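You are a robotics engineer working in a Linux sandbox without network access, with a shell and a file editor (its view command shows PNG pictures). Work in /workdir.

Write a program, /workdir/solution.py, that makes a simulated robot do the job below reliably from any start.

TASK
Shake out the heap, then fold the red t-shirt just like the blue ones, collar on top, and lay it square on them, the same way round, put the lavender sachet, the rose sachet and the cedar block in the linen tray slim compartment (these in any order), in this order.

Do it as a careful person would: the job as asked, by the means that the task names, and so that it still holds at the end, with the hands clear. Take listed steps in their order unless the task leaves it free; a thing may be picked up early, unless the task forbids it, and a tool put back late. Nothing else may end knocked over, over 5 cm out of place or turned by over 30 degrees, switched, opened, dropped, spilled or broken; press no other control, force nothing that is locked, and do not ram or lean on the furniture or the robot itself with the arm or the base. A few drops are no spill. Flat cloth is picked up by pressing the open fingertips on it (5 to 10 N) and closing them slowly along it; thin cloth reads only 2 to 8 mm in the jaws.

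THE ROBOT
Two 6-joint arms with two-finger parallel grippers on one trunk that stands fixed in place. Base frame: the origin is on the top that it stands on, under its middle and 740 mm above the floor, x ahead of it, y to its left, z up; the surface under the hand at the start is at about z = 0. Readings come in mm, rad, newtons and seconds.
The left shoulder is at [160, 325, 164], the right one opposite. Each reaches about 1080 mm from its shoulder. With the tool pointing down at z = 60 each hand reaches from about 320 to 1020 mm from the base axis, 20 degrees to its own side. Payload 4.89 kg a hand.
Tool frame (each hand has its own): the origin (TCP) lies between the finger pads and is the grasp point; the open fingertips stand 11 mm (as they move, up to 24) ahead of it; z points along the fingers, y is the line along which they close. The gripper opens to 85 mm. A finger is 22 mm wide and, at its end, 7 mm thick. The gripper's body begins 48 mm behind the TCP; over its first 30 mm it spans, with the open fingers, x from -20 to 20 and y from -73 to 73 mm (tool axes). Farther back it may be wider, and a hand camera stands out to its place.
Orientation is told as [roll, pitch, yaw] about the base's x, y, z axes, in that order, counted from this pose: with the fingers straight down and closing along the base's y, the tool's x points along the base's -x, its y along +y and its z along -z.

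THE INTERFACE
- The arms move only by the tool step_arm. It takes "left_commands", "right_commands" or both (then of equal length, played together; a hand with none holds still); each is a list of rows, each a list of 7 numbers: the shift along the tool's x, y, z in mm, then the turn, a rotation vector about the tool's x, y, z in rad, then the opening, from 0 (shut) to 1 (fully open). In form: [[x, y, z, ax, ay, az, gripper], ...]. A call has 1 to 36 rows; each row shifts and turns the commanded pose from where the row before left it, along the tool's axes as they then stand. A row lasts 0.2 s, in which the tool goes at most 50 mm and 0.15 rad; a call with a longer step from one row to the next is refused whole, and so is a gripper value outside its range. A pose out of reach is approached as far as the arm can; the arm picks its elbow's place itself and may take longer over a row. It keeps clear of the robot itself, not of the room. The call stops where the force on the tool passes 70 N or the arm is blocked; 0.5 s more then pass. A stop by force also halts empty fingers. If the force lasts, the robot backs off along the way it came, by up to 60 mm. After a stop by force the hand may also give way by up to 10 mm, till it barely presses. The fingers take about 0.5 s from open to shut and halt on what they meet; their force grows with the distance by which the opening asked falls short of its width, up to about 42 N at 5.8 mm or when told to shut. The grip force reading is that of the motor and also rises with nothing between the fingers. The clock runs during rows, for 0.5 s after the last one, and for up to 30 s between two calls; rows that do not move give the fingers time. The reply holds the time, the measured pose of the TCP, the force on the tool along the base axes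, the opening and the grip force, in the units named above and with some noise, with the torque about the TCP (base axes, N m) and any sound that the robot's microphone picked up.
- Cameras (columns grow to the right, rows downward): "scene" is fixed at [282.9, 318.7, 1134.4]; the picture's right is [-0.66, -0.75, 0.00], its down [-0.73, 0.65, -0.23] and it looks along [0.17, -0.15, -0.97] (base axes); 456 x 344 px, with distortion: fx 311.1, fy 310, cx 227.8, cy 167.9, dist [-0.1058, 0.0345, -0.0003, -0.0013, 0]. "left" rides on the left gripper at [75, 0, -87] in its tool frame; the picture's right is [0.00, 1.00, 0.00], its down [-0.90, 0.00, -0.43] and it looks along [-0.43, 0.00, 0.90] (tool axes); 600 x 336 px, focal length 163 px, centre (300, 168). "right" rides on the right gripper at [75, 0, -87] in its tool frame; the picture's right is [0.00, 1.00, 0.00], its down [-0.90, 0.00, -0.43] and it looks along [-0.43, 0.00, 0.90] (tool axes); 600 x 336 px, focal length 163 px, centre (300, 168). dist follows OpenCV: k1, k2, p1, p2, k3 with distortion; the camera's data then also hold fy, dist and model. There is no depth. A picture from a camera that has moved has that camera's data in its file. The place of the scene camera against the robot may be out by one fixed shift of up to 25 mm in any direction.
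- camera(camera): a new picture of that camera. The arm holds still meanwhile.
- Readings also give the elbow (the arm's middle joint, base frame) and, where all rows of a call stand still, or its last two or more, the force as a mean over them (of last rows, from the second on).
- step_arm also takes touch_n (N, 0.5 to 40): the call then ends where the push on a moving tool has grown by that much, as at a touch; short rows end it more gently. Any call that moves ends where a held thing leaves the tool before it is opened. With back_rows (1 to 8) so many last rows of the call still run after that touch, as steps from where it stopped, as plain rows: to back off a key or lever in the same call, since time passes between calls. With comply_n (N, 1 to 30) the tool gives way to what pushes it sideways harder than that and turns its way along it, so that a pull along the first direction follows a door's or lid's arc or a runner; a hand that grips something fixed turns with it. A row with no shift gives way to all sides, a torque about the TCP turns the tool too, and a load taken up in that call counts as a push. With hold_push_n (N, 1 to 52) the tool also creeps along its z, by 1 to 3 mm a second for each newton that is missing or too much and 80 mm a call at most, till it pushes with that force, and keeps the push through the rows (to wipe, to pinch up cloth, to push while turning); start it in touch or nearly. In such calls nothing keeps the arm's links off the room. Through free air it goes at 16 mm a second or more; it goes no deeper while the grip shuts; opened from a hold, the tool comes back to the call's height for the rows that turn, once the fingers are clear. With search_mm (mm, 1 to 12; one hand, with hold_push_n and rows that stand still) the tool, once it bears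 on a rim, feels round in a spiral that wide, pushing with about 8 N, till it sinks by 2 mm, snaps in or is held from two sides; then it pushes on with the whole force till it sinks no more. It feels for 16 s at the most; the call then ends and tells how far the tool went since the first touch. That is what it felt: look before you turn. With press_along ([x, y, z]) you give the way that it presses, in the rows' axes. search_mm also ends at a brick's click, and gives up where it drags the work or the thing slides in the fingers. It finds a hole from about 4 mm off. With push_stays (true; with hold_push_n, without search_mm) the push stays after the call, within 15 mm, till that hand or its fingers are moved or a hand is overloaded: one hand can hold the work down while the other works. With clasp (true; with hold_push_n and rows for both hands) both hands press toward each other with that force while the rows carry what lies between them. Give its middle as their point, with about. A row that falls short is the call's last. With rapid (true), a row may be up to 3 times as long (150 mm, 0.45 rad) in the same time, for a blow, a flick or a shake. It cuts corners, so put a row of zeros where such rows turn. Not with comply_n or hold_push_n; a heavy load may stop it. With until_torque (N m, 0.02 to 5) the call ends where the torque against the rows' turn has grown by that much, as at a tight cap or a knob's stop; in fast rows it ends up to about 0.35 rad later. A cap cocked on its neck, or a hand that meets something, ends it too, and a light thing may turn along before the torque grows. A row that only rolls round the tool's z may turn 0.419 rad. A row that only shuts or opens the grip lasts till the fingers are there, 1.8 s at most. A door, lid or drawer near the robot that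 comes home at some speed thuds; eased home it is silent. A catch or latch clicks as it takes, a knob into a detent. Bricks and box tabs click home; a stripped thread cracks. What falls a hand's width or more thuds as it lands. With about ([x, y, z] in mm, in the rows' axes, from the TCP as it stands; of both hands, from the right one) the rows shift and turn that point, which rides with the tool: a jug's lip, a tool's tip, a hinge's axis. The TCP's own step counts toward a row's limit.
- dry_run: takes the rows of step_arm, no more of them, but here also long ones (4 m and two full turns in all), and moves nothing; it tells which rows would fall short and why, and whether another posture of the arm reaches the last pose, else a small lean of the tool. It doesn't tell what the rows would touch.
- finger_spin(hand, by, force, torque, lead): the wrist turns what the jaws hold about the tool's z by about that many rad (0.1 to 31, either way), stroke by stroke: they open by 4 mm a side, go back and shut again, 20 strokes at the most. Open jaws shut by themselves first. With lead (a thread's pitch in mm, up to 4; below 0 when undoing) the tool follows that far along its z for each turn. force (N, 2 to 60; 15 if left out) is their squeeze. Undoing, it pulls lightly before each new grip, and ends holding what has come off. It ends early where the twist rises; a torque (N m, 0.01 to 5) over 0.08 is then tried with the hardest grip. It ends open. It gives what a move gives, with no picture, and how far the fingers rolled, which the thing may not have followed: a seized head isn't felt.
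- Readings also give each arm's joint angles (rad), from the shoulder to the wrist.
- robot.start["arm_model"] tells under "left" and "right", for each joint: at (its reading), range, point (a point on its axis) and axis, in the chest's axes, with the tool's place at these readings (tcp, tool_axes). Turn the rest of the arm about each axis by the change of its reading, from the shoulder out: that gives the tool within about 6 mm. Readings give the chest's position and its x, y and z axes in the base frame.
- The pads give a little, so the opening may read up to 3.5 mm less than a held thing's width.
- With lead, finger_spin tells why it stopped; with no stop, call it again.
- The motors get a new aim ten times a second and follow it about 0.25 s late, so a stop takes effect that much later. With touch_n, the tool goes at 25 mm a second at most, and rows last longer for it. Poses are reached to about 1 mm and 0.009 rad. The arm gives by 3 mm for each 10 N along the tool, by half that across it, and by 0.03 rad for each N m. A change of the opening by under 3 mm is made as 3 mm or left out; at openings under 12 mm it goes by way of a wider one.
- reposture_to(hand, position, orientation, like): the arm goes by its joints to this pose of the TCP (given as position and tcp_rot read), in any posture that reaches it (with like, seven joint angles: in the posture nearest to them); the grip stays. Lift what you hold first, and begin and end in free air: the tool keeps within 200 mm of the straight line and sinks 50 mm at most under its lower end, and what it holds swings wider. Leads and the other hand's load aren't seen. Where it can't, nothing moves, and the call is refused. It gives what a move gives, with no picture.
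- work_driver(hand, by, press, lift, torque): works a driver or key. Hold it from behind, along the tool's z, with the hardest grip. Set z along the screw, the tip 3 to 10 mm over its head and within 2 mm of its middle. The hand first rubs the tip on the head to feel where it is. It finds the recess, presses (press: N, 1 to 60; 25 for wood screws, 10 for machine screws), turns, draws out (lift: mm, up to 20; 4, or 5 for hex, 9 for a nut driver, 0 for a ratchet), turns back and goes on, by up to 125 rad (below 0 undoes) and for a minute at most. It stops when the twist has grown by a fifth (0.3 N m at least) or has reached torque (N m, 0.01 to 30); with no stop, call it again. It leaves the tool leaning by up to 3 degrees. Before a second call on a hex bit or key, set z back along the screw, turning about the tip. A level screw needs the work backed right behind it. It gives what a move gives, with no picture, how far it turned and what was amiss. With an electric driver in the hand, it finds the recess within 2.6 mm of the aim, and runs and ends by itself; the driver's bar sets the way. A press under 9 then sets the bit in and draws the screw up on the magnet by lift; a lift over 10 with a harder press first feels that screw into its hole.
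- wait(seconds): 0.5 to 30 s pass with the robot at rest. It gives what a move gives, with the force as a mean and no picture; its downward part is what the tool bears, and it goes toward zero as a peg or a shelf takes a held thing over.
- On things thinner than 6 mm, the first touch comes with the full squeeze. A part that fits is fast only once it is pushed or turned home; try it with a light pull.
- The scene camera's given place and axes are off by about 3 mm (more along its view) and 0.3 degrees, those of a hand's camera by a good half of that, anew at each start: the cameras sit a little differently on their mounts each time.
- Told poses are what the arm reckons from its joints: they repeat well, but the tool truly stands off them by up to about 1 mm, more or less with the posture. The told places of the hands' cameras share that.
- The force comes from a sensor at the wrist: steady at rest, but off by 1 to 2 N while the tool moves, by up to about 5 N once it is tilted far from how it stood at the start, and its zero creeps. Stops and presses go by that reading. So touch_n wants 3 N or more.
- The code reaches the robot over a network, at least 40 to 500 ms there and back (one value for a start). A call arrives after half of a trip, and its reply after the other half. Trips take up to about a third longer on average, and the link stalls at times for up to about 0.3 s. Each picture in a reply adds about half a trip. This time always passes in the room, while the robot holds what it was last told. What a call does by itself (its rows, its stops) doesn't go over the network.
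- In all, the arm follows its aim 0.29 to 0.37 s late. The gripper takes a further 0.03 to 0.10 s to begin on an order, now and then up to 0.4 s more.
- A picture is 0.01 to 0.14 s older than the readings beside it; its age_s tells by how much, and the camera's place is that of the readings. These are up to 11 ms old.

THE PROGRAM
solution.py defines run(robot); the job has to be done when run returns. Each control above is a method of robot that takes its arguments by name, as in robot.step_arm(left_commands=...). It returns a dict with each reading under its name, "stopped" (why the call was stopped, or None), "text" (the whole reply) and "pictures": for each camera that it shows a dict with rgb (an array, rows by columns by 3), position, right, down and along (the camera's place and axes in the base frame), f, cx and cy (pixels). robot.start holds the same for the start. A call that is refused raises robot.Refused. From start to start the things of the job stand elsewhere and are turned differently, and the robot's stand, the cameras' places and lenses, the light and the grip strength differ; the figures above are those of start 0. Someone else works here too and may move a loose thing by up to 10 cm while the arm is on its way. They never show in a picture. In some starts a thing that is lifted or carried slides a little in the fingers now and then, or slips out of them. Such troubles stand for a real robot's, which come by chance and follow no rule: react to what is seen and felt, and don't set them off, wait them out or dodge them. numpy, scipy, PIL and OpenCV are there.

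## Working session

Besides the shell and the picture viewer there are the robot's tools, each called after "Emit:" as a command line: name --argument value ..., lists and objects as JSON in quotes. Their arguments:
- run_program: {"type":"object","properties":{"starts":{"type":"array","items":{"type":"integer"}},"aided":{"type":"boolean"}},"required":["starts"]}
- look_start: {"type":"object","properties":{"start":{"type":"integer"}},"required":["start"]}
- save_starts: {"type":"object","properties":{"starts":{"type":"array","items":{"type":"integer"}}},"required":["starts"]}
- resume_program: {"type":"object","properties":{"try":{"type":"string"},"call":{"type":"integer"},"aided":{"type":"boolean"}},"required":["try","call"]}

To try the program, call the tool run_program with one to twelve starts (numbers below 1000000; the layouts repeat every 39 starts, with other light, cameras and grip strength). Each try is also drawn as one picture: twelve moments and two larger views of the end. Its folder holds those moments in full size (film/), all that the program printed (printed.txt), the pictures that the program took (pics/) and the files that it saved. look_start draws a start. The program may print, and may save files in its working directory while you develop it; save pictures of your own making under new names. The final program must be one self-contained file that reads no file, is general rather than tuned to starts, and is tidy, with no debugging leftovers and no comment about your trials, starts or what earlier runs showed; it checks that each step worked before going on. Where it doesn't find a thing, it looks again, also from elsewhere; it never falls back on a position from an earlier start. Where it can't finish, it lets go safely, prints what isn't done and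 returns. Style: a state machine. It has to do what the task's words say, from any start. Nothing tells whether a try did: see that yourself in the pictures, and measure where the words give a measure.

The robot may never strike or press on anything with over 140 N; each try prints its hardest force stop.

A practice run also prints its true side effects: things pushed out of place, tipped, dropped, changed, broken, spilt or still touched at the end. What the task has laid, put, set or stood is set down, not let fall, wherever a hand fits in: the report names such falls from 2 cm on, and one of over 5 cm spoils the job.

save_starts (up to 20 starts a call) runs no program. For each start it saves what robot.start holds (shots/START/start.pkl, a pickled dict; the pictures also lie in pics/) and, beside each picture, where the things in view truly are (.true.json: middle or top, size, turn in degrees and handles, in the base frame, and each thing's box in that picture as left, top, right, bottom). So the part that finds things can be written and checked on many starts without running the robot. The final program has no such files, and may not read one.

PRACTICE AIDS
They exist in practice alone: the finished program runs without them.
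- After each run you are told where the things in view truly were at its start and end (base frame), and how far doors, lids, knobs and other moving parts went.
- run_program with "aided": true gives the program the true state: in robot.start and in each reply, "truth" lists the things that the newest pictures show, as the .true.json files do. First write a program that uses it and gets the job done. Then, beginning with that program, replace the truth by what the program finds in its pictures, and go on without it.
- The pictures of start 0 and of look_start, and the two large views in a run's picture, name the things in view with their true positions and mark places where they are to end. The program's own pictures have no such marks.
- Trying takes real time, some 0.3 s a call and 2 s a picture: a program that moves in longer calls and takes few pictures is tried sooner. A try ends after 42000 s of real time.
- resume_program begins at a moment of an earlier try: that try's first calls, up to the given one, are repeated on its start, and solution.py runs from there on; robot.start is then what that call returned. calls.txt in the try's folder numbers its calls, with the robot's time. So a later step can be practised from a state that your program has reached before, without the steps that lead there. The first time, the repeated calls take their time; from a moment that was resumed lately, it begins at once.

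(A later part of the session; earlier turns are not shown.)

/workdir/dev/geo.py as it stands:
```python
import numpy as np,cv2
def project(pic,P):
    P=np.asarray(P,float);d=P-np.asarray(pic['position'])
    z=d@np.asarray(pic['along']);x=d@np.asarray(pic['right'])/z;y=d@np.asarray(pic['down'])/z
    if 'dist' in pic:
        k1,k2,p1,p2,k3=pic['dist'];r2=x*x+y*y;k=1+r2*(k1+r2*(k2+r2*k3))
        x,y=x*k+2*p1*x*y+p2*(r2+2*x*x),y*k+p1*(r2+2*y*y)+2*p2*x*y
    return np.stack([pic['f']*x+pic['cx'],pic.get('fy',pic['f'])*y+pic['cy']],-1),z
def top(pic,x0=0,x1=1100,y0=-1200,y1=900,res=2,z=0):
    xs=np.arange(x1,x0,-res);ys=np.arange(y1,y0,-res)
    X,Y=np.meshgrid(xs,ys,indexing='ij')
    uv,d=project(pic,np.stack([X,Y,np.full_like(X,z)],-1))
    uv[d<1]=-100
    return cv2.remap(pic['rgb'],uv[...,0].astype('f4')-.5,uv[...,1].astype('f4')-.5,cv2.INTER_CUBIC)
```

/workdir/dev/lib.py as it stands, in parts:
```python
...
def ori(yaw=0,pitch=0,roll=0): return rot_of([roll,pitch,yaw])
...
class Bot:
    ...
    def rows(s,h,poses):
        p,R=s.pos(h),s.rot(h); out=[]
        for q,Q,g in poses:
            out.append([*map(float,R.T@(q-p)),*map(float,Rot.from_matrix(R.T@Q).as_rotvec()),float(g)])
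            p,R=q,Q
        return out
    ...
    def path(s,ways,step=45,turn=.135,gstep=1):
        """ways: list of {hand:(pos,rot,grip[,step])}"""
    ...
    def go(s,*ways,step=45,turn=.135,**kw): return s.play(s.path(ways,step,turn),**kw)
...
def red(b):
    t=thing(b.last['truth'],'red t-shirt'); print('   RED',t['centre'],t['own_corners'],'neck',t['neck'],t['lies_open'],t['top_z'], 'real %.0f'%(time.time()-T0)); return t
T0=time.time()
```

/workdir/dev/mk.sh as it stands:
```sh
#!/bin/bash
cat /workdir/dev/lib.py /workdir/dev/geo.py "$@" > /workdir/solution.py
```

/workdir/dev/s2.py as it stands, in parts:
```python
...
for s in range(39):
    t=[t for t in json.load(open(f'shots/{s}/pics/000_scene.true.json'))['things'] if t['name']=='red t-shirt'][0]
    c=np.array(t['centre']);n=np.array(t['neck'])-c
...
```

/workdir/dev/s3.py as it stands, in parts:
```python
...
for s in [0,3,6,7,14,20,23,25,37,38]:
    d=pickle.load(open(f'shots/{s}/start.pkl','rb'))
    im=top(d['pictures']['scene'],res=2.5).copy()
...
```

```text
away t=31.0 l: [619.0, -23.0, 477.0] F[-0.1, 0.2, -0.2] w42.8 gf0.1 r: [625.0, -406.0, 487.0] F[-0.3, -0.1, -0.2] w42.5 gf0.2 None
   RED [608.0, -194.0, 19.0] [[623.0, -337.0, 2.0], [622.0, -72.0, 1.0], [604.0, 12.0, 7.0], [588.0, -371.0, 2.0]] neck [562.0, -178.0, 2.0] 0.29 56.0 real 1293
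   RED [608.0, -194.0, 19.0] [[623.0, -337.0, 2.0], [622.0, -72.0, 1.0], [604.0, 12.0, 7.0], [588.0, -371.0, 2.0]] neck [562.0, -178.0, 2.0] 0.29 56.0 real 1303
   RED [608.0, -194.0, 19.0] [[623.0, -337.0, 2.0], [622.0, -72.0, 1.0], [604.0, 12.0, 7.0], [588.0, -371.0, 2.0]] neck [562.0, -178.0, 2.0] 0.29 56.0 real 1307
   RED [608.0, -194.0, 19.0] [[623.0, -337.0, 2.0], [622.0, -72.0, 1.0], [604.0, 12.0, 7.0], [588.0, -371.0, 2.0]] neck [562.0, -178.0, 2.0] 0.29 56.0 real 1310

start 9: the program ran to its end; ended at 28 s after 15 calls; force stops 0; side effects: none; picture: runs/006_start9/film.png
truly, at the start (base frame, mm): red t-shirt middle [346.0, -69.0, 32.0], its own corners (two of the hem, then the upper outer ends) [[423.0, -49.0, 1.0], [353.0, -71.0, 1.0], [278.0, 19.0, 1.0], [415.0, -134.0, 1.0]], the middle of its top edge [259.0, -63.0, 5.0], 21% lying open; lavender sachet middle [740.0, 182.0, 10.0], turned -107.0 degrees; linen tray slim compartment top [650.0, 327.0, 6.0], turned 90.0 degrees; rose sachet middle [736.0, 291.0, 10.0], turned 179.0 degrees; cedar block middle [749.0, 454.0, 10.0], turned -93.0 degrees; folded blue t-shirt middle [472.0, 321.0, 37.0], turned 92.0 degrees; linen tray middle [511.0, 327.0, 11.0], turned 90.0 degrees; folded blue t-shirt middle [473.0, 330.0, 16.0], turned 89.0 degrees
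truly, at the end (base frame, mm): red t-shirt middle [655.0, -174.0, 15.0], its own corners (two of the hem, then the upper outer ends) [[585.0, -305.0, 2.0], [607.0, -41.0, 2.0], [632.0, 27.0, 4.0], [617.0, -339.0, 5.0]], the middle of its top edge [618.0, -166.0, 31.0], 35% lying open; lavender sachet middle [740.0, 182.0, 10.0], turned -107.0 degrees; linen tray slim compartment top [650.0, 327.0, 6.0], turned 90.0 degrees; rose sachet middle [736.0, 291.0, 10.0], turned 179.0 degrees; cedar block middle [749.0, 454.0, 10.0], turned -93.0 degrees
7.1] w3.5 gf32.8 None
   RED [351.0, -71.0, 23.0] [[423.0, -48.0, 2.0], [351.0, -66.0, 1.0], [286.0, 10.0, 1.0], [418.0, -145.0, 1.0]] neck [259.0, -63.0, 5.0] 0.21 76.0 real 380
lifted t=13.8 l: [531.0, -4.0, 497.0] F[-1.9, 0.1, -0.1] w4.5 gf6.4 r: [531.0, -303.0, 498.0] F[0.1, 0.5, 0.2] w3.2 gf32.6 None
   RED [531.0, -176.0, 371.0] [[561.0, -329.0, 209.0], [539.0, -39.0, 189.0], [531.0, -4.0, 471.0], [538.0, -329.0, 412.0]] neck [511.0, -174.0, 343.0] 0.22 493.0 real 528
STOP stopped in row 2 (left hand): the force on the tool changed by as much as was asked; the commanded pose now lies on the row's line, as far along as the tool got
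stretched t=16.6 l: [531.0, 36.0, 497.0] F[-0.4, -3.2, 0.4] w4.8 gf5.9 r: [530.0, -343.0, 499.0] F[0.6, 3.0, 0.7] w3.5 gf32.9 stopped in row 2 (left hand): the force on the tool changed by as much as was asked; the commanded pose now lies on the row's line, as far along as the tool got
   RED [533.0, -179.0, 392.0] [[559.0, -323.0, 209.0], [545.0, -32.0, 203.0], [532.0, 37.0, 471.0], [534.0, -367.0, 410.0]] neck [524.0, -175.0, 379.0] 0.18 495.0 real 640
span 379.60496572094524
shaken t=19.6 l: [531.0, 27.0, 500.0] F[-0.7, -0.9, 0.0] w4.5 gf5.3 r: [532.0, -333.0, 500.0] F[-0.2, 1.1, 0.0] w3.2 gf33.4 None
   RED [532.0, -178.0, 387.0] [[543.0, -329.0, 207.0], [557.0, -28.0, 196.0], [531.0, 27.0, 474.0], [536.0, -357.0, 411.0]] neck [521.0, -176.0, 369.0] 0.19 496.0 real 756
laid t=21.1 l: [648.0, 27.0, 484.0] F[-1.1, -0.8, 0.1] w4.5 gf5.4 r: [663.0, -333.0, 482.0] F[-0.2, 1.5, -0.1] w3.2 gf33.2 None
   RED [669.0, -176.0, 371.0] [[760.0, -312.0, 199.0], [706.0, -21.0, 186.0], [648.0, 27.0, 458.0], [665.0, -357.0, 392.0]] neck [646.0, -176.0, 352.0] 0.3 480.0 real 801
away t=22.3 l: [646.0, 28.0, 486.0] F[-0.5, -0.4, 0.3] w42.4 gf0.1 r: [663.0, -333.0, 492.0] F[0.3, 0.1, -0.3] w42.4 gf0.1 None
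   RED [655.0, -174.0, 15.0] [[585.0, -305.0, 2.0], [607.0, -41.0, 2.0], [632.0, 27.0, 4.0], [617.0, -339.0, 5.0]] neck [618.0, -166.0, 31.0] 0.35 63.0 real 830
   RED [655.0, -174.0, 15.0] [[585.0, -305.0, 2.0], [607.0, -41.0, 2.0], [632.0, 27.0, 4.0], [617.0, -339.0, 5.0]] neck [618.0, -166.0, 31.0] 0.35 63.0 real 845
   RED [655.0, -174.0, 15.0] [[585.0, -305.0, 2.0], [607.0, -41.0, 2.0], [632.0, 27.0, 4.0], [617.0, -339.0, 5.0]] neck [618.0, -166.0, 31.0] 0.35 63.0 real 848
   RED [655.0, -174.0, 15.0] [[585.0, -305.0, 2.0], [607.0, -41.0, 2.0], [632.0, 27.0, 4.0], [617.0, -339.0, 5.0]] neck [618.0, -166.0, 31.0] 0.35 63.0 real 852

start 12: the program ran to its end; ended at 30 s after 15 calls; force stops 0; side effects: none; picture: runs/006_start12/film.png
truly, at the start (base frame, mm): red t-shirt middle [334.0, 58.0, 32.0], its own corners (two of the hem, then the upper outer ends) [[413.0, 46.0, 1.0], [340.0, 54.0, 1.0], [307.0, 166.0, 1.0], [372.0, -28.0, 1.0]], the middle of its top edge [257.0, 98.0, 5.0], 21% lying open; lavender sachet middle [781.0, 269.0, 10.0], turned 61.0 degrees; linen tray slim compartment top [616.0, 325.0, 6.0], turned 92.0 degrees; rose sachet middle [717.0, 411.0, 10.0], turned 90.0 degrees; cedar block middle [697.0, 495.0, 10.0], turned 170.0 degrees; folded blue t-shirt middle [438.0, 314.0, 37.0], turned 93.0 degrees; folded blue t-shirt middle [437.0, 321.0, 16.0], turned 90.0 degrees; linen tray middle [477.0, 320.0, 11.0], turned 92.0 degrees
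truly, at the end (base frame, mm): red t-shirt middle [687.0, -250.0, 19.0], its own corners (two of the hem, then the upper outer ends) [[741.0, -316.0, 2.0], [752.0, -271.0, 1.0], [656.0, -49.0, 20.0], [747.0, -384.0, 1.0]], the middle of its top edge [673.0, -206.0, 2.0], 28% lying open; lavender sachet middle [781.0, 269.0, 10.0], turned 61.0 degrees; linen tray slim compartment top [616.0, 325.0, 6.0], turned 92.0 degrees; rose sachet middle [717.0, 411.0, 10.0], turned 90.0 degrees; cedar block middle [697.0, 495.0, 10.0], turned 170.0 degrees
 None
   RED [345.0, 63.0, 21.0] [[418.0, 50.0, 1.0], [345.0, 66.0, 2.0], [299.0, 163.0, 10.0], [381.0, -25.0, 1.0]] neck [256.0, 99.0, 5.0] 0.2 84.0 real 598
lifted t=16.8 l: [497.0, -12.0, 498.0] F[0.0, -2.0, 0.2] w4.4 gf19.4 r: [496.0, -310.0, 499.0] F[-1.0, 1.4, -1.2] w8.4 gf18.8 None
   RED [501.0, -221.0, 423.0] [[527.0, -318.0, 432.0], [548.0, -238.0, 307.0], [497.0, 8.0, 480.0], [541.0, -375.0, 304.0]] neck [509.0, -161.0, 313.0] 0.18 515.0 real 806
STOP stopped in row 1 (left hand): the force on the tool changed by as much as was asked; the commanded pose now lies on the row's line, as far along as the tool got
stretched t=18.4 l: [496.0, -1.0, 498.0] F[0.4, -4.0, -0.4] w4.4 gf19.4 r: [496.0, -321.0, 499.0] F[0.2, 3.5, -1.3] w8.4 gf18.7 stopped in row 1 (left hand): the force on the tool changed by as much as was asked; the commanded pose now lies on the row's line, as far along as the tool got
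   RED [502.0, -221.0, 424.0] [[527.0, -329.0, 432.0], [542.0, -237.0, 311.0], [496.0, 20.0, 479.0], [542.0, -374.0, 298.0]] neck [503.0, -151.0, 317.0] 0.17 514.0 real 863
span 320.8021352796767
shaken t=21.2 l: [497.0, -9.0, 501.0] F[0.1, -1.9, -0.8] w4.4 gf20.1 r: [496.0, -310.0, 500.0] F[0.2, 0.8, -0.6] w8.4 gf19.0 None
   RED [515.0, -219.0, 423.0] [[530.0, -319.0, 434.0], [590.0, -230.0, 318.0], [497.0, 11.0, 482.0], [592.0, -377.0, 315.0]] neck [552.0, -155.0, 319.0] 0.21 514.0 real 944
laid t=22.9 l: [629.0, -8.0, 480.0] F[0.1, -1.9, 0.2] w4.4 gf19.8 r: [674.0, -310.0, 476.0] F[-1.0, 1.9, 0.2] w8.4 gf18.7 None
   RED [668.0, -216.0, 399.0] [[706.0, -318.0, 409.0], [708.0, -225.0, 280.0], [629.0, 12.0, 462.0], [738.0, -358.0, 274.0]] neck [675.0, -146.0, 291.0] 0.17 489.0 real 990
away t=24.1 l: [627.0, -8.0, 483.0] F[-0.2, 0.0, 0.4] w42.4 gf0.0 r: [674.0, -311.0, 486.0] F[-0.1, -0.6, 0.2] w42.4 gf0.1 None
   RED [687.0, -250.0, 19.0] [[741.0, -316.0, 2.0], [752.0, -271.0, 1.0], [656.0, -49.0, 20.0], [747.0, -384.0, 1.0]] neck [673.0, -206.0, 2.0] 0.28 83.0 real 1015
   RED [687.0, -250.0, 19.0] [[741.0, -316.0, 2.0], [752.0, -271.0, 1.0], [656.0, -49.0, 20.0], [747.0, -384.0, 1.0]] neck [673.0, -206.0, 2.0] 0.28 83.0 real 1040
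   RED [687.0, -250.0, 19.0] [[741.0, -316.0, 2.0], [752.0, -271.0, 1.0], [656.0, -49.0, 20.0], [747.0, -384.0, 1.0]] neck [673.0, -206.0, 2.0] 0.28 83.0 real 1044
   RED [687.0, -250.0, 19.0] [[741.0, -316.0, 2.0], [752.0, -271.0, 1.0], [656.0, -49.0, 20.0], [747.0, -384.0, 1.0]] neck [673.0, -206.0, 2.0] 0.28 83.0 real 1048

start 16: the program ran to its end; ended at 36 s after 15 calls; force stops 0; side effects: none; picture: runs/006_start16/film.png
truly, at the start (base frame, mm): red t-shirt middle [407.0, -14.0, 32.0], its own corners (two of the hem, then the upper outer ends) [[485.0, -2.0, 1.0], [414.0, -16.0, 1.0], [349.0, 81.0, 1.0], [468.0, -85.0, 1.0]], the middle of its top edge [321.0, 2.0, 5.0], 20% lying open; lavender sachet middle [810.0, 286.0, 10.0], turned -135.0 degrees; linen tray slim compartment top [655.0, 266.0, 6.0], turned 79.0 degrees; rose sachet middle [790.0, 406.0, 10.0], turned 103.0 degrees; cedar block middle [801.0, 478.0, 10.0], turned 94.0 degrees; folded blue t-shirt middle [479.0, 296.0, 37.0], turned 80.0 degrees; folded blue t-shirt middle [482.0, 308.0, 16.0], turned 77.0 degrees; linen tray middle [518.0, 293.0, 11.0], turned 79.0 degrees
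truly, at the end (base frame, mm): red t-shirt middle [680.0, -206.0, 8.0], its own corners (two of the hem, then the upper outer ends) [[498.0, -354.0, 7.0], [517.0, -36.0, 5.0], [764.0, 6.0, 9.0], [733.0, -389.0, 13.0]], the middle of its top edge [648.0, -202.0, 6.0], 62% lying open; lavender sachet middle [810.0, 286.0, 10.0], turned -135.0 degrees; linen tray slim compartment top [655.0, 266.0, 6.0], turned 79.0 degrees; rose sachet middle [790.0, 406.0, 10.0], turned 103.0 degrees; cedar block middle [801.0, 478.0, 10.0], turned 94.0 degrees; folded blue t-shirt middle [479.0, 296.0, 37.0], turned 80.0 degrees; folded blue t-shirt middle [482.0, 308.0, 16.0], turned 77.0 degrees; linen tray middle [518.0, 293.0, 11.0], turned 79.0 degrees
] F[1.2, 0.1, 7.3] w6.8 gf18.0 None
   RED [409.0, -12.0, 26.0] [[485.0, -4.0, 2.0], [414.0, -14.0, 2.0], [352.0, 79.0, 8.0], [473.0, -86.0, 1.0]] neck [320.0, 2.0, 5.0] 0.18 96.0 real 536
lifted t=16.4 l: [537.0, -40.0, 497.0] F[-0.5, 0.0, -0.4] w5.1 gf23.2 r: [539.0, -339.0, 497.0] F[-0.2, 0.5, -0.3] w6.5 gf16.9 None
   RED [540.0, -217.0, 393.0] [[590.0, -320.0, 225.0], [565.0, -84.0, 232.0], [538.0, -25.0, 479.0], [535.0, -361.0, 461.0]] neck [526.0, -206.0, 350.0] 0.16 497.0 real 754
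STOP stopped in row 2 (left hand): the force on the tool changed by as much as was asked; the commanded pose now lies on the row's line, as far along as the tool got
stretched t=19.4 l: [538.0, 6.0, 498.0] F[-0.3, -3.2, -0.3] w5.1 gf23.1 r: [539.0, -383.0, 498.0] F[0.2, 3.7, -0.3] w6.5 gf16.5 stopped in row 2 (left hand): the force on the tool changed by as much as was asked; the commanded pose now lies on the row's line, as far along as the tool got
   RED [542.0, -207.0, 401.0] [[548.0, -339.0, 207.0], [548.0, -45.0, 237.0], [538.0, 21.0, 480.0], [536.0, -403.0, 459.0]] neck [535.0, -208.0, 381.0] 0.13 495.0 real 880
span 389.0021722304388
shaken t=21.4 l: [538.0, -2.0, 550.0] F[-0.6, -0.8, -0.3] w5.1 gf23.4 r: [537.0, -372.0, 569.0] F[0.2, 1.0, 0.0] w5.9 gf16.8 None
   RED [540.0, -210.0, 458.0] [[550.0, -357.0, 272.0], [547.0, -54.0, 282.0], [539.0, 13.0, 532.0], [534.0, -394.0, 532.0]] neck [529.0, -212.0, 434.0] 0.14 561.0 real 940
laid t=26.5 l: [757.0, -3.0, 31.0] F[-1.0, -0.6, 1.7] w5.1 gf22.5 r: [758.0, -368.0, 33.0] F[-2.0, 0.3, 6.6] w6.5 gf16.8 None
   RED [682.0, -205.0, 7.0] [[497.0, -354.0, 6.0], [516.0, -36.0, 5.0], [758.0, 12.0, 12.0], [744.0, -388.0, 7.0]] neck [652.0, -204.0, 6.0] 0.61 29.0 real 1088
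away t=30.1 l: [477.0, 142.0, 379.0] F[0.0, 0.8, 0.1] w85.3 gf0.0 r: [477.0, -516.0, 376.0] F[0.2, -0.3, 0.1] w84.8 gf0.0 None
   RED [680.0, -206.0, 8.0] [[498.0, -354.0, 7.0], [517.0, -36.0, 5.0], [764.0, 6.0, 9.0], [733.0, -389.0, 13.0]] neck [648.0, -202.0, 6.0] 0.62 34.0 real 1133
   RED [680.0, -206.0, 8.0] [[498.0, -354.0, 7.0], [517.0, -36.0, 5.0], [764.0, 6.0, 9.0], [733.0, -389.0, 13.0]] neck [648.0, -202.0, 6.0] 0.62 34.0 real 1140
   RED [680.0, -206.0, 8.0] [[498.0, -354.0, 7.0], [517.0, -36.0, 5.0], [764.0, 6.0, 9.0], [733.0, -389.0, 13.0]] neck [648.0, -202.0, 6.0] 0.62 34.0 real 1143
   RED [680.0, -206.0, 8.0] [[498.0, -354.0, 7.0], [517.0, -36.0, 5.0], [764.0, 6.0, 9.0], [733.0, -389.0, 13.0]] neck [648.0, -202.0, 6.0] 0.62 34.0 real 1146
```

```bash
cd /workdir; ls runs; head -12 dev/load.txt
```

```text
002_start1
004_start0
005_start0
005_start1
006_start0
006_start1
006_start12
006_start16
006_start2
006_start3
006_start4
006_start5
006_start6
006_start7
006_start8
006_start9
01:45:58
0.00 0.00 0.00 4/131 1686
01:46:58
0.06 0.02 0.00 2/128 1694
01:47:58
0.02 0.01 0.00 1/153 1746
01:48:58
0.10 0.03 0.01 1/170 1809
01:49:58
0.09 0.04 0.01 1/168 1824
01:50:58
0.10 0.05 0.01 1/168 1827
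```

```bash
cd /workdir; cat > dev/p1.py <<'E'
import pickle,numpy as np,cv2,sys
sys.path.insert(0,'dev');from geo import *
def L(s,n): return pickle.load(open(f'runs/006_start{s}/{n}.pkl','rb'))['pic']
a=[cv2.resize(L(s,'s1_scene')['rgb'],(600,452),interpolation=cv2.INTER_CUBIC) for s in (0,1,2)]
b=[L(s,'s1_left')['rgb'] for s in (0,1,2)]
c=[top(L(16,'s2_'+k),400,900,-500,100,1) for k in ('scene','left','right')]
cv2.imwrite('dev/v.png',np.vstack([np.hstack(a),np.hstack(b),np.hstack(c)])[...,::-1])
E
python3 dev/p1.py; for s in 0 1 2 4 5 8 9; do echo $s; grep -v RED runs/006_start$s/printed.txt | head -5 | cut -c1-220; done; grep -c . runs/006_start3/printed.txt; grep -v 'every row' runs/006_start3/printed.txt | head -12| cut -c1-200;  grep -v 'every row' runs/006_start7/printed.txt | grep 'pair y' | cut -c1-200
```

```text
0
{'dir': 'tan', 'w': 45, 'inset': 18, 'mode': 'push', 'shake': 'v'}
above t=5.1 l: [248.0, 49.0, 28.0] F[-0.1, 0.4, 0.4] w45.2 gf0.6 r: [373.0, -65.0, 28.0] F[0.1, -0.1, 3.2] w45.2 gf0.4 None
pinched t=12.8 l: [248.0, 50.0, 26.0] F[1.3, -0.2, 8.2] w4.8 gf39.5 r: [374.0, -64.0, 30.0] F[0.1, 1.1, 6.7] w8.5 gf7.3 None
lifted t=16.4 l: [495.0, 26.0, 496.0] F[-0.3, 0.1, -1.0] w4.8 gf39.0 r: [492.0, -271.0, 499.0] F[0.7, 0.4, -0.1] w4.8 gf41.1 None
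STOP stopped in row 2 (left hand): the force on the tool changed by as much as was asked; the commanded pose now lies on the row's line, as far along as the tool got
1
{'dir': 'rad', 'w': 45, 'inset': 12, 'mode': 'push', 'shake': 'v'}
above t=4.3 l: [259.0, -36.0, 28.0] F[-0.2, 0.2, 0.7] w44.8 gf0.1 r: [404.0, -144.0, 29.0] F[-0.5, -1.8, 5.5] w44.8 gf1.4 None
pinched t=8.7 l: [260.0, -36.0, 27.0] F[-0.5, 0.8, 7.8] w4.0 gf21.6 r: [404.0, -143.0, 31.0] F[-0.2, -0.9, 6.6] w3.6 gf21.4 None
lifted t=12.4 l: [548.0, -14.0, 497.0] F[0.0, 0.1, 0.8] w4.0 gf20.8 r: [549.0, -314.0, 498.0] F[-1.0, -0.4, -1.1] w3.6 gf21.0 None
STOP stopped in row 2 (right hand): the force on the tool changed by as much as was asked; the commanded pose now lies on the row's line, as far along as the tool got
2
{'dir': 'tan', 'w': 45, 'inset': 18, 'mode': 'pos', 'shake': 'h'}
above t=5.0 l: [332.0, 108.0, 28.0] F[-0.2, -0.5, 0.5] w45.2 gf0.1 r: [448.0, -15.0, 28.0] F[-0.8, -0.8, 4.1] w45.2 gf0.2 None
pressed t=6.4 l: [331.0, 108.0, 23.0] F[-0.2, -0.9, 9.2] w46.4 gf2.0 r: [449.0, -14.0, 26.0] F[-0.6, -0.3, 18.2] w46.7 gf4.0 None
pinched t=14.1 l: [332.0, 108.0, 27.0] F[1.2, -1.2, 2.6] w4.9 gf30.0 r: [450.0, -14.0, 29.0] F[1.6, 1.9, 28.6] w7.5 gf15.5 None
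lifted t=17.9 l: [548.0, 9.0, 493.0] F[-0.4, -0.4, -0.3] w4.9 gf29.9 r: [548.0, -287.0, 490.0] F[0.3, 0.6, -0.6] w6.4 gf11.6 None
4
{'dir': 'tan', 'w': 34, 'inset': 14, 'mode': 'push1', 'shake': 'h'}
above t=4.5 l: [253.0, 141.0, 28.0] F[-0.6, 0.3, 0.6] w34.4 gf0.0 r: [348.0, -7.0, 29.0] F[-0.4, -0.9, 2.9] w34.4 gf0.6 None
pinched t=10.6 l: [253.0, 141.0, 27.0] F[-1.6, -0.6, 6.7] w6.4 gf5.7 r: [348.0, -7.0, 29.0] F[0.3, 0.6, 7.3] w6.9 gf5.4 None
lifted t=15.2 l: [597.0, 64.0, 499.0] F[-0.1, 0.7, 0.0] w5.6 gf3.5 r: [601.0, -237.0, 497.0] F[0.1, 0.1, -1.3] w6.0 gf3.2 None
STOP stopped in row 2 (right hand): the held thing left the tool; the commanded pose is now the measured one
5
{'dir': 'rad', 'w': 34, 'inset': 8, 'mode': 'pos', 'shake': 'h'}
above t=3.0 l: [365.0, 194.0, 30.0] F[-0.3, -0.1, 1.3] w34.4 gf0.0 r: [459.0, 31.0, 29.0] F[-0.1, 0.3, 2.0] w34.4 gf0.1 None
pressed t=4.2 l: [364.0, 195.0, 26.0] F[-1.6, -0.6, 11.8] w34.9 gf1.5 r: [458.0, 33.0, 26.0] F[-2.5, -0.4, 11.6] w35.3 gf1.4 None
STOP stopped in row 5 (left hand): the force on the tool passed its limit at 92 N (the readings are from after the stop); the commanded pose is now the measured one
pinched t=7.2 l: [366.0, 194.0, 28.0] F[-0.3, -0.5, 2.4] w2.7 gf21.6 r: [459.0, 33.0, 28.0] F[-0.4, 0.1, 3.9] w7.1 gf2.8 stopped in row 5 (left hand): the force on the tool passed its limit at 92 N (the readings are from
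8
{'dir': 'tan', 'w': 34, 'inset': 14, 'mode': 'pos1', 'shake': 'v'}
above t=4.7 l: [294.0, 10.0, 28.0] F[-0.1, -0.4, 0.7] w34.0 gf0.1 r: [374.0, -148.0, 30.0] F[-0.8, -0.7, 2.9] w34.0 gf0.0 None
pressed t=6.0 l: [293.0, 10.0, 26.0] F[-0.6, -0.9, 9.1] w34.4 gf1.8 r: [375.0, -147.0, 27.0] F[-1.3, -3.2, 17.0] w34.7 gf2.7 None
pinched t=7.2 l: [294.0, 9.0, 27.0] F[-1.5, -2.0, 18.6] w4.0 gf44.6 r: [376.0, -146.0, 28.0] F[2.6, 1.5, 25.1] w4.9 gf44.7 None
STOP stopped in row 1 (right hand): the force on the tool passed its limit at 102 N (the readings are from after the stop); the commanded pose is now the measured one
9
{'dir': 'rad', 'w': 45, 'inset': 12, 'mode': 'push1', 'shake': 'h'}
above t=4.2 l: [286.0, 9.0, 28.0] F[-0.6, -0.5, 1.0] w45.1 gf0.2 r: [407.0, -126.0, 30.0] F[-0.7, -1.4, 9.0] w45.1 gf0.8 None
pinched t=10.4 l: [287.0, 9.0, 27.0] F[-0.1, -1.6, 5.8] w5.1 gf8.8 r: [407.0, -126.0, 31.0] F[1.0, 0.5, 7.1] w3.5 gf32.8 None
lifted t=13.8 l: [531.0, -4.0, 497.0] F[-1.9, 0.1, -0.1] w4.5 gf6.4 r: [531.0, -303.0, 498.0] F[0.1, 0.5, 0.2] w3.2 gf32.6 None
STOP stopped in row 2 (left hand): the force on the tool changed by as much as was asked; the commanded pose now lies on the row's line, as far along as the tool got
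43
R 120 -200 right hand would fall short: row 2 (row 2: the arm would meet the robot's body; short by 26.0 mm and 0.0 rad; no clear posture reaches the last pose from here; it does with the tool turned 
R 120 -300 right hand would fall short: row 1, 2 (row 1: the arm would meet the robot's body; short by 46.0 mm and 0.0 rad; no clear posture reaches the last pose from here)
R 120 -450 right hand would fall short: row 1, 2 (row 1: the arm would meet the robot's body; short by 141.0 mm and 0.0 rad; no clear posture reaches the last pose from here)
R 120 -600 right hand would fall short: row 1, 2 (row 1: the arm would meet the robot's body; short by 103.0 mm and 0.0 rad; no clear posture reaches the last pose from here; it does with the tool tur
R 200 -300 right hand would fall short: row 2 (row 2: the arm would meet the robot's body; short by 131.0 mm and 0.0 rad; no clear posture reaches the last pose from here; it does with the tool turned
R 200 -450 right hand would fall short: row 1, 2 (row 1: the arm would meet the robot's body; short by 72.0 mm and 0.0 rad; no clear posture reaches the last pose from here; it does with the tool turn
R 200 -600 right hand would fall short: row 2 (row 2: the arm would meet the robot's body; short by 26.0 mm and 0.0 rad; no clear posture reaches the last pose from here; it does with the tool turned 
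R 300 -450 right hand would fall short: row 2 (row 2: the arm would meet the robot's body; short by 13.0 mm and 0.0 rad; no clear posture reaches the last pose from here; it does with the tool turned 
R 800 -450 500 right hand would fall short: row 1 (row 1: joint 3 at its end (1 is at the shoulder); short by 39.0 mm and 0.0 rad; no clear posture reaches the last pose from here; it does with the to
R 700 -100 500 right hand would fall short: row 1 (row 1: joint 3 at its end (1 is at the shoulder); short by 19.0 mm and 0.0 rad; no clear posture reaches the last pose from here; it does with the to
R 700 -450 600 right hand would fall short: row 1 (row 1: joint 3 at its end (1 is at the shoulder); short by 45.0 mm and 0.0 rad; no clear posture reaches the last pose from here; it does with the to
R 800 -450 600 right hand would fall short: row 1 (row 1: joint 3 at its end (1 is at the shoulder); short by 113.0 mm and 0.0 rad; no clear posture reaches the last pose from here)
```

View /workdir/dev/v.png

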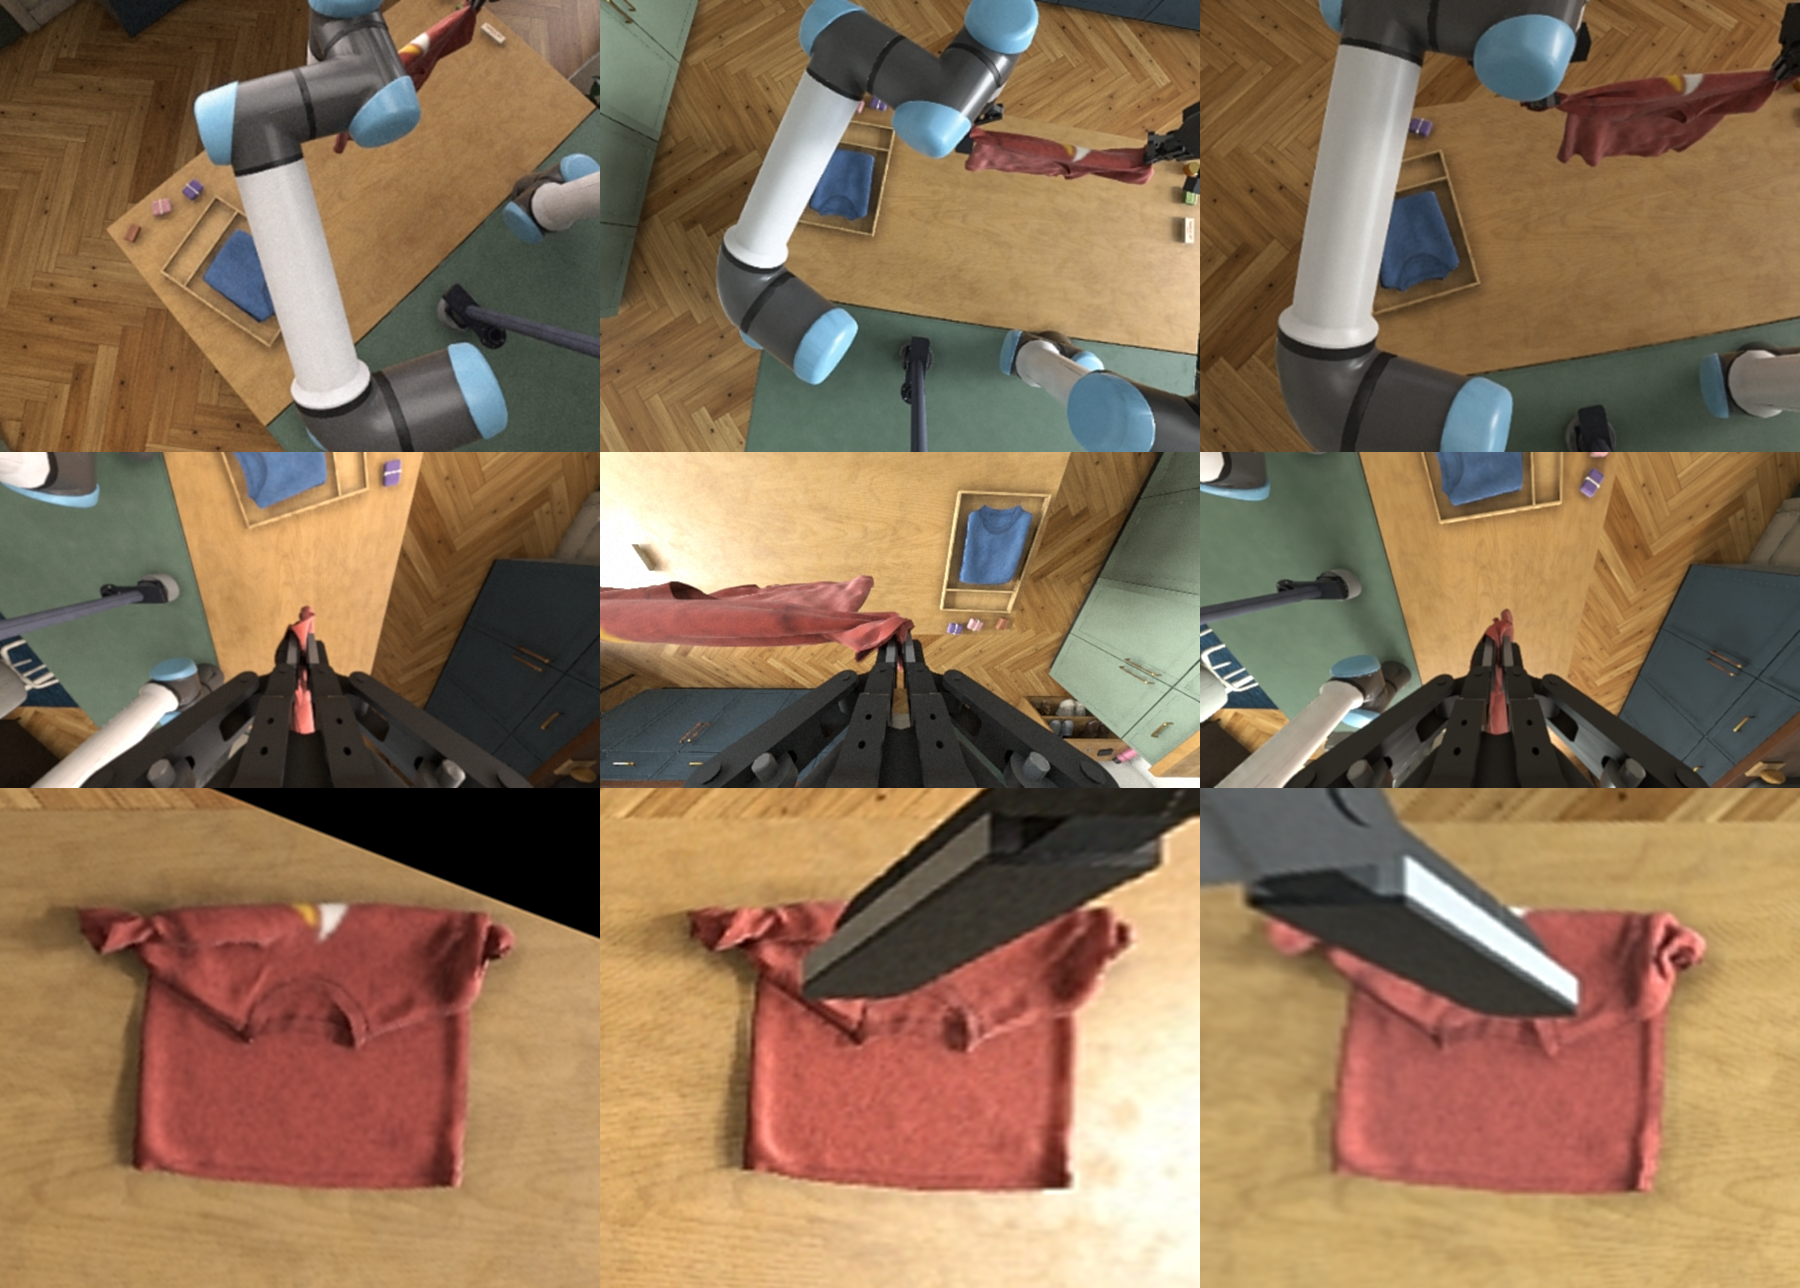

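```bash
cd /workdir; cat >> dev/lib.py <<'E'
def tilted(yaw,tilt=0,toward=0):
    """tool yawed, then fingers leaned by tilt toward the horizontal bearing 'toward'"""
    return Rot.from_rotvec(tilt*np.array([np.sin(toward),-np.cos(toward),0])).as_matrix()@ori(yaw)
def margin(h,p,R):
    s=1 if h=='left' else -1; z=R[:,2]; W=np.asarray(p,float)-242*z-[60,420*s,164]
    r=np.hypot(W[0],W[1]); th=np.arctan2(W[1],W[0])+s*np.arcsin(min(1,134/r))
    e=np.array([np.cos(th),np.sin(th),0]); n=np.array([-e[1],e[0],0]); a=unit(np.cross(z,n))
    V=W-100*a
    return 817-np.hypot(V@e,V[2])
LOG=None
def log(*a):
    global LOG
    if LOG is None: LOG=open('log.txt','w')
    print(*a,file=LOG,flush=True)
E
cat > dev/e4.py <<'E'
def run(robot):
    b=Bot(robot)
    def dry(tg):
        a={h+'_commands':b.rows(h,[(np.array(p,float),R,.4) for p,R in v]) for h,v in tg.items()}
        return robot.dry_run(**a)['text'].replace('\n',' | ').replace(' hand would fall short','').replace('(1 is at the shoulder)','')[:150]
    b.go({'left':([400,100,300],ori(0)),'right':([600,-300,300],ori(0))})
    if sid()==0:
      for yc in (-120,-240):
        for xh in (330,370):
          for ang in (0,-.25):
            e=np.array([np.cos(ang),np.sin(ang)]);n=np.array([-e[1],e[0]]);o=np.array([xh+220,yc])-220*e
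            for s in (1,-1):
              for D in (300,360):
                Lp=[(P(o+25*e+s*v*n,z),ori(ang)) for v,z in ((160,120),(160,26),(94,90),(28,30))]
                Rp=[(P(o+(25+D)*e+s*v*n,z),ori(ang)) for v,z in ((230,120),(230,26),(94,160),(-42,35))]
                log(yc,xh,ang,s,D,round(min(margin('left',*q) for q in Lp)),round(min(margin('right',*q) for q in Rp)),dry({'left':Lp,'right':Rp}))
    if sid()==1:
      for x,y in ((588,455),(660,259),(423,554),(529,432),(373,251)):
        for t in (0,.5,.8):
          for xx,z in ((115,300),(-105,80)):
            Lp=[(np.array([500,350,300]),ori(0)),(np.array([x+xx,y+70,z]),tilted(0,t,0))];Rp=[(np.array([500,50,300]),ori(0)),(np.array([x+xx,y-70,z]),tilted(0,t,.8))]
            log(x,y,t,xx,round(margin('right',*Rp[1])),dry({'left':Lp,'right':Rp}))
    if sid()==2:
      for yc in (-120,-240):
        for d in (290,140):
          for yl,yr in ((np.pi/2,np.pi/2),(-np.pi/2,np.pi/2),(-np.pi/2,-np.pi/2)):
            for x,z,t in ((300,26,0),(340,26,0),(340,500,0),(420,520,0),(770,470,1.),(770,26,0),(340,40,.7)):
              Lp=[(np.array([450,yc+200,300]),ori(yl)),(np.array([x,yc+d/2,z]),tilted(yl,t))];Rp=[(np.array([450,yc-200,300]),ori(yr)),(np.array([x,yc-d/2,z]),tilted(yr,t))]
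              log(yc,d,round(yl),round(yr),x,z,t,round(margin('left',*Lp[1])),round(margin('right',*Rp[1])),dry({'left':Lp,'right':Rp}))
E
dev/mk.sh dev/e4.py
```

```text
(no output)
```

Emit:
run_program --starts '[0,1,2]'

```text
start 0: the program ran to its end; ended at 13 s after 33 calls; force stops 0; side effects: none; picture: runs/007_start0/film.png
truly, at the start (base frame, mm): red t-shirt middle [312.0, -18.0, 32.0], its own corners (two of the hem, then the upper outer ends) [[386.0, 9.0, 1.0], [319.0, -19.0, 1.0], [236.0, 63.0, 1.0], [387.0, -76.0, 1.0]], the middle of its top edge [225.0, -20.0, 5.0], 21% lying open; lavender sachet middle [741.0, 318.0, 10.0], turned 99.0 degrees; linen tray slim compartment top [608.0, 394.0, 6.0], turned 105.0 degrees; rose sachet middle [759.0, 418.0, 10.0], turned 63.0 degrees; cedar block middle [755.0, 525.0, 10.0], turned 117.0 degrees; folded blue t-shirt middle [437.0, 342.0, 37.0], turned 106.0 degrees; folded blue t-shirt middle [435.0, 346.0, 16.0], turned 104.0 degrees; linen tray middle [474.0, 358.0, 11.0], turned 105.0 degrees
truly, at the end (base frame, mm): red t-shirt middle [312.0, -18.0, 32.0], its own corners (two of the hem, then the upper outer ends) [[386.0, 9.0, 1.0], [319.0, -19.0, 1.0], [236.0, 63.0, 1.0], [387.0, -76.0, 1.0]], the middle of its top edge [225.0, -20.0, 5.0], 21% lying open; lavender sachet middle [741.0, 318.0, 10.0], turned 99.0 degrees; linen tray slim compartment top [608.0, 394.0, 6.0], turned 105.0 degrees; rose sachet middle [759.0, 418.0, 10.0], turned 63.0 degrees; cedar block middle [755.0, 525.0, 10.0], turned 117.0 degrees; folded blue t-shirt middle [437.0, 342.0, 37.0], turned 106.0 degrees; folded blue t-shirt middle [435.0, 346.0, 16.0], turned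 104.0 degrees; linen tray middle [474.0, 358.0, 11.0], turned 105.0 degrees

start 1: the program ran to its end; ended at 14 s after 31 calls; force stops 0; side effects: none; picture: runs/007_start1/film.png
truly, at the start (base frame, mm): red t-shirt middle [334.0, -100.0, 32.0], its own corners (two of the hem, then the upper outer ends) [[405.0, -65.0, 1.0], [341.0, -100.0, 1.0], [250.0, -28.0, 1.0], [414.0, -150.0, 1.0]], the middle of its top edge [248.0, -111.0, 5.0], 21% lying open; lavender sachet middle [786.0, 246.0, 10.0], turned -98.0 degrees; linen tray slim compartment top [666.0, 309.0, 6.0], turned 88.0 degrees; rose sachet middle [767.0, 324.0, 10.0], turned 76.0 degrees; cedar block middle [762.0, 428.0, 10.0], turned 171.0 degrees; folded blue t-shirt middle [487.0, 310.0, 37.0], turned 89.0 degrees; folded blue t-shirt middle [489.0, 320.0, 16.0], turned 87.0 degrees; linen tray middle [527.0, 314.0, 11.0], turned 88.0 degrees
truly, at the end (base frame, mm): red t-shirt middle [334.0, -100.0, 32.0], its own corners (two of the hem, then the upper outer ends) [[405.0, -65.0, 1.0], [341.0, -100.0, 1.0], [250.0, -28.0, 1.0], [414.0, -150.0, 1.0]], the middle of its top edge [248.0, -111.0, 5.0], 21% lying open; lavender sachet middle [786.0, 246.0, 10.0], turned -98.0 degrees; linen tray slim compartment top [666.0, 309.0, 6.0], turned 88.0 degrees; rose sachet middle [767.0, 324.0, 10.0], turned 76.0 degrees; cedar block middle [762.0, 428.0, 10.0], turned 171.0 degrees; folded blue t-shirt middle [487.0, 310.0, 37.0], turned 89.0 degrees; folded blue t-shirt middle [489.0, 320.0, 16.0], turned 87.0 degrees; linen tray middle [527.0, 314.0, 11.0], turned 88.0 degrees

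start 2: the program ran to its end; ended at 37 s after 85 calls; force stops 0; side effects: none; picture: runs/007_start2/film.png
truly, at the start (base frame, mm): red t-shirt middle [390.0, 36.0, 32.0], its own corners (two of the hem, then the upper outer ends) [[466.0, 58.0, 1.0], [397.0, 34.0, 1.0], [320.0, 122.0, 1.0], [461.0, -27.0, 1.0]], the middle of its top edge [303.0, 40.0, 5.0], 21% lying open; lavender sachet middle [803.0, 284.0, 10.0], turned 63.0 degrees; linen tray slim compartment top [665.0, 359.0, 6.0], turned 98.0 degrees; rose sachet middle [807.0, 367.0, 10.0], turned 91.0 degrees; cedar block middle [814.0, 449.0, 10.0], turned -103.0 degrees; folded blue t-shirt middle [490.0, 329.0, 37.0], turned 99.0 degrees; folded blue t-shirt middle [488.0, 332.0, 16.0], turned 97.0 degrees; linen tray middle [528.0, 340.0, 11.0], turned 98.0 degrees
truly, at the end (base frame, mm): red t-shirt middle [390.0, 36.0, 32.0], its own corners (two of the hem, then the upper outer ends) [[466.0, 58.0, 1.0], [397.0, 34.0, 1.0], [320.0, 122.0, 1.0], [461.0, -27.0, 1.0]], the middle of its top edge [303.0, 40.0, 5.0], 21% lying open; lavender sachet middle [803.0, 284.0, 10.0], turned 63.0 degrees; linen tray slim compartment top [665.0, 359.0, 6.0], turned 98.0 degrees; rose sachet middle [807.0, 367.0, 10.0], turned 91.0 degrees; cedar block middle [814.0, 449.0, 10.0], turned -103.0 degrees; folded blue t-shirt middle [490.0, 329.0, 37.0], turned 99.0 degrees; folded blue t-shirt middle [488.0, 332.0, 16.0], turned 97.0 degrees; linen tray middle [528.0, 340.0, 11.0], turned 98.0 degrees
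```

```bash
cd /workdir; for s in 0 1 2; do sed 's/every row is in reach/OK/; s/the arm would meet//g; s/and 0.0 rad//g' runs/007_start$s/log.txt | cut -c1-110 | { [ $s = 2 ] && grep -v OK || cat; } ; echo; done
```

```text
-120 330 0 1 300 329 104 OK
-120 330 0 1 360 329 59 OK
-120 330 0 -1 300 140 233 OK
-120 330 0 -1 360 140 180 OK
-120 330 -0.25 1 300 363 84 OK
-120 330 -0.25 1 360 363 46 OK
-120 330 -0.25 -1 300 200 240 OK
-120 330 -0.25 -1 360 200 194 OK
-120 370 0 1 300 308 74 OK
-120 370 0 1 360 308 28 OK
-120 370 0 -1 300 124 198 OK
-120 370 0 -1 360 124 145 OK
-120 370 -0.25 1 300 340 52 OK
-120 370 -0.25 1 360 340 14 OK
-120 370 -0.25 -1 300 184 204 OK
-120 370 -0.25 -1 360 184 157 OK
-240 330 0 1 300 223 176 OK
-240 330 0 1 360 223 127 OK
-240 330 0 -1 300 31 276 OK
-240 330 0 -1 360 31 221 OK
-240 330 -0.25 1 300 259 149 OK
-240 330 -0.25 1 360 259 106 OK
-240 330 -0.25 -1 300 91 286 OK
-240 330 -0.25 -1 360 91 235 OK
-240 370 0 1 300 205 143 OK
-240 370 0 1 360 205 94 OK
-240 370 0 -1 300 17 239 OK
-240 370 0 -1 360 17 183 OK
-240 370 -0.25 1 300 240 115 OK
-240 370 -0.25 1 360 240 71 OK
-240 370 -0.25 -1 300 77 248 OK
-240 370 -0.25 -1 360 77 196 OK

588 455 0 115 -179 right: row 2 (row 2: joint 3 at its end ; short by 195.0 mm ; no clear posture reaches the 
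588 455 0 -105 2 OK
588 455 0.5 115 -54 right: row 2 (row 2: joint 3 at its end ; short by 82.0 mm and 0.105 rad; no clear posture
588 455 0.5 -105 113 OK
588 455 0.8 115 5 OK
588 455 0.8 -105 155 OK
660 259 0 115 -95 right: row 2 (row 2: joint 3 at its end ; short by 106.0 mm ; no clear posture reaches the l
660 259 0 -105 125 OK
660 259 0.5 115 32 OK
660 259 0.5 -105 243 OK
660 259 0.8 115 94 OK
660 259 0.8 -105 289 OK
423 554 0 115 -172 right: row 2 (row 2: joint 3 at its end ; short by 205.0 mm ; no clear posture reaches the 
423 554 0 -105 -28 right: row 2 (row 2: joint 3 at its end ; short by 44.0 mm ; no clear posture reaches the l
423 554 0.5 115 -51 right: row 2 (row 2: joint 3 at its end ; short by 80.0 mm and 0.087 rad; no clear posture
423 554 0.5 -105 73 left: row 2 (row 2:  the other arm; short by 98.0 mm and 0.122 rad; another posture of the
423 554 0.8 115 6 OK
423 554 0.8 -105 110 left: row 2 (row 2:  the other arm; short by 142.0 mm and 0.297 rad; no clear posture rea
529 432 0 115 -129 right: row 2 (row 2: joint 3 at its end ; short by 143.0 mm ; no clear posture reaches the 
529 432 0 -105 48 OK
529 432 0.5 115 -3 OK
529 432 0.5 -105 158 OK
529 432 0.8 115 57 OK
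529 432 0.8 -105 199 left: row 2 (row 2:  the robot's body; short by 54.0 mm and 0.157 rad; another posture of
373 251 0 115 86 OK
373 251 0 -105 272 OK
373 251 0.5 115 216 OK
373 251 0.5 -105 382 left: row 2 (row 2:  the robot's body; short by 70.0 mm and 0.105 rad; no clear posture r
373 251 0.8 115 283 OK
373 251 0.8 -105 423 left: row 2 (row 2:  the robot's body; short by 109.0 mm and 0.262 rad; no clear posture 

-120 290 2 2 340 40 0.7 514 747 right: row 2 (row 2:  the robot's body; short by 78.0 mm and 0.192 rad; anothe
-120 290 -2 2 340 40 0.7 514 747 right: row 2 (row 2:  the robot's body; short by 78.0 mm and 0.192 rad; anoth
-120 290 -2 -2 340 40 0.7 514 747 right: row 2 (row 2:  the robot's body; short by 78.0 mm and 0.192 rad; anot
-120 140 2 2 340 40 0.7 441 674 right: row 2 (row 2:  the robot's body; short by 40.0 mm and 0.087 rad; no cle
-120 140 -2 2 340 40 0.7 441 674 right: row 2 (row 2:  the robot's body; short by 40.0 mm and 0.087 rad; no cl
-120 140 -2 -2 340 40 0.7 441 674 right: row 2 (row 2:  the robot's body; short by 40.0 mm and 0.087 rad; no c
-240 290 2 2 300 26 0 353 671 right: row 2 (row 2:  the robot's body; short by 9.0 mm ; no clear posture reach
-240 290 2 2 340 40 0.7 397 712 right: row 2 (row 2:  the robot's body; short by 96.0 mm and 0.244 rad; no cle
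-240 290 -2 2 300 26 0 353 671 right: row 2 (row 2:  the robot's body; short by 9.0 mm ; no clear posture reac
-240 290 -2 2 340 40 0.7 397 712 right: row 2 (row 2:  the robot's body; short by 96.0 mm and 0.244 rad; no cl
-240 290 -2 -2 300 26 0 353 671 right: row 2 (row 2:  the robot's body; short by 9.0 mm ; no clear posture rea
-240 290 -2 -2 340 40 0.7 397 712 right: row 2 (row 2:  the robot's body; short by 96.0 mm and 0.244 rad; no c
-240 140 2 2 420 520 0 -15 168 left: row 2 (row 2: joint 3 at its end ; short by 17.0 mm ; no clear posture re
-240 140 2 2 340 40 0.7 323 796 right: row 2 (row 2:  the robot's body; short by 101.0 mm and 0.227 rad; no cl
-240 140 -2 2 420 520 0 -15 168 left: row 2 (row 2: joint 3 at its end ; short by 17.0 mm ; no clear posture r
-240 140 -2 2 340 40 0.7 323 796 right: row 2 (row 2:  the robot's body; short by 101.0 mm and 0.227 rad; no c
-240 140 -2 -2 420 520 0 -15 168 left: row 2 (row 2: joint 3 at its end ; short by 17.0 mm ; no clear posture 
-240 140 -2 -2 340 40 0.7 323 796 right: row 2 (row 2:  the robot's body; short by 101.0 mm and 0.227 rad; no 
```

```bash
cd /workdir; cat > dev/p2.py <<'E'
import pickle,numpy as np,cv2,sys,json
sys.path.insert(0,'dev');from geo import *
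def redness(im):
    f=cv2.GaussianBlur(im.astype('f4'),(0,0),1);r,g,b=f[...,0],f[...,1],f[...,2]
    return (r-2*g+b)/(r+g+b+30)
out=[]
def tile(pic,t):
    c=t['centre'];x1=c[0]+150;y1=c[1]+150
    im=top(pic,x1-300,x1,y1-300,y1,1,z=5).copy();k=redness(im)
    m=(k>.12).astype('u1');cs,_=cv2.findContours(m,0,1)
    v=np.clip(k*400+100,0,255).astype('u1')
    if cs:
      C=max(cs,key=len);cv2.drawContours(im,[C],-1,(0,255,0),1);h=cv2.convexHull(C)[:,0];D=np.linalg.norm(h[:,None]-h[None],axis=2);i,j=np.unravel_index(D.argmax(),D.shape)
      for q in (h[i],h[j]): cv2.circle(im,tuple(map(int,q)),4,(255,255,255),1)
    for n,p in enumerate(t['own_corners']+[t['neck']]):
        q=(int(y1-p[1]),int(x1-p[0]));cv2.circle(im,q,2,(0,255,255),-1);cv2.putText(im,str(n),q,0,.4,(0,255,255))
    return np.vstack([im,np.dstack([v]*3)])
d=pickle.load(open('runs/004_start0/a_right.pkl','rb'));out.append(tile(d['pic'],d['truth'][0]))
for s in (0,5,7,9,11,24,25,31,38,21,26):
    t=[t for t in json.load(open(f'shots/{s}/pics/000_scene.true.json'))['things'] if t['name']=='red t-shirt'][0]
    out.append(tile(pickle.load(open(f'shots/{s}/start.pkl','rb'))['pictures']['right'],t))
cv2.imwrite('dev/v.png',np.vstack([np.hstack(out[:6]),np.hstack(out[6:])])[...,::-1])
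E
python3 dev/p2.py
```

```text
(no output)
```

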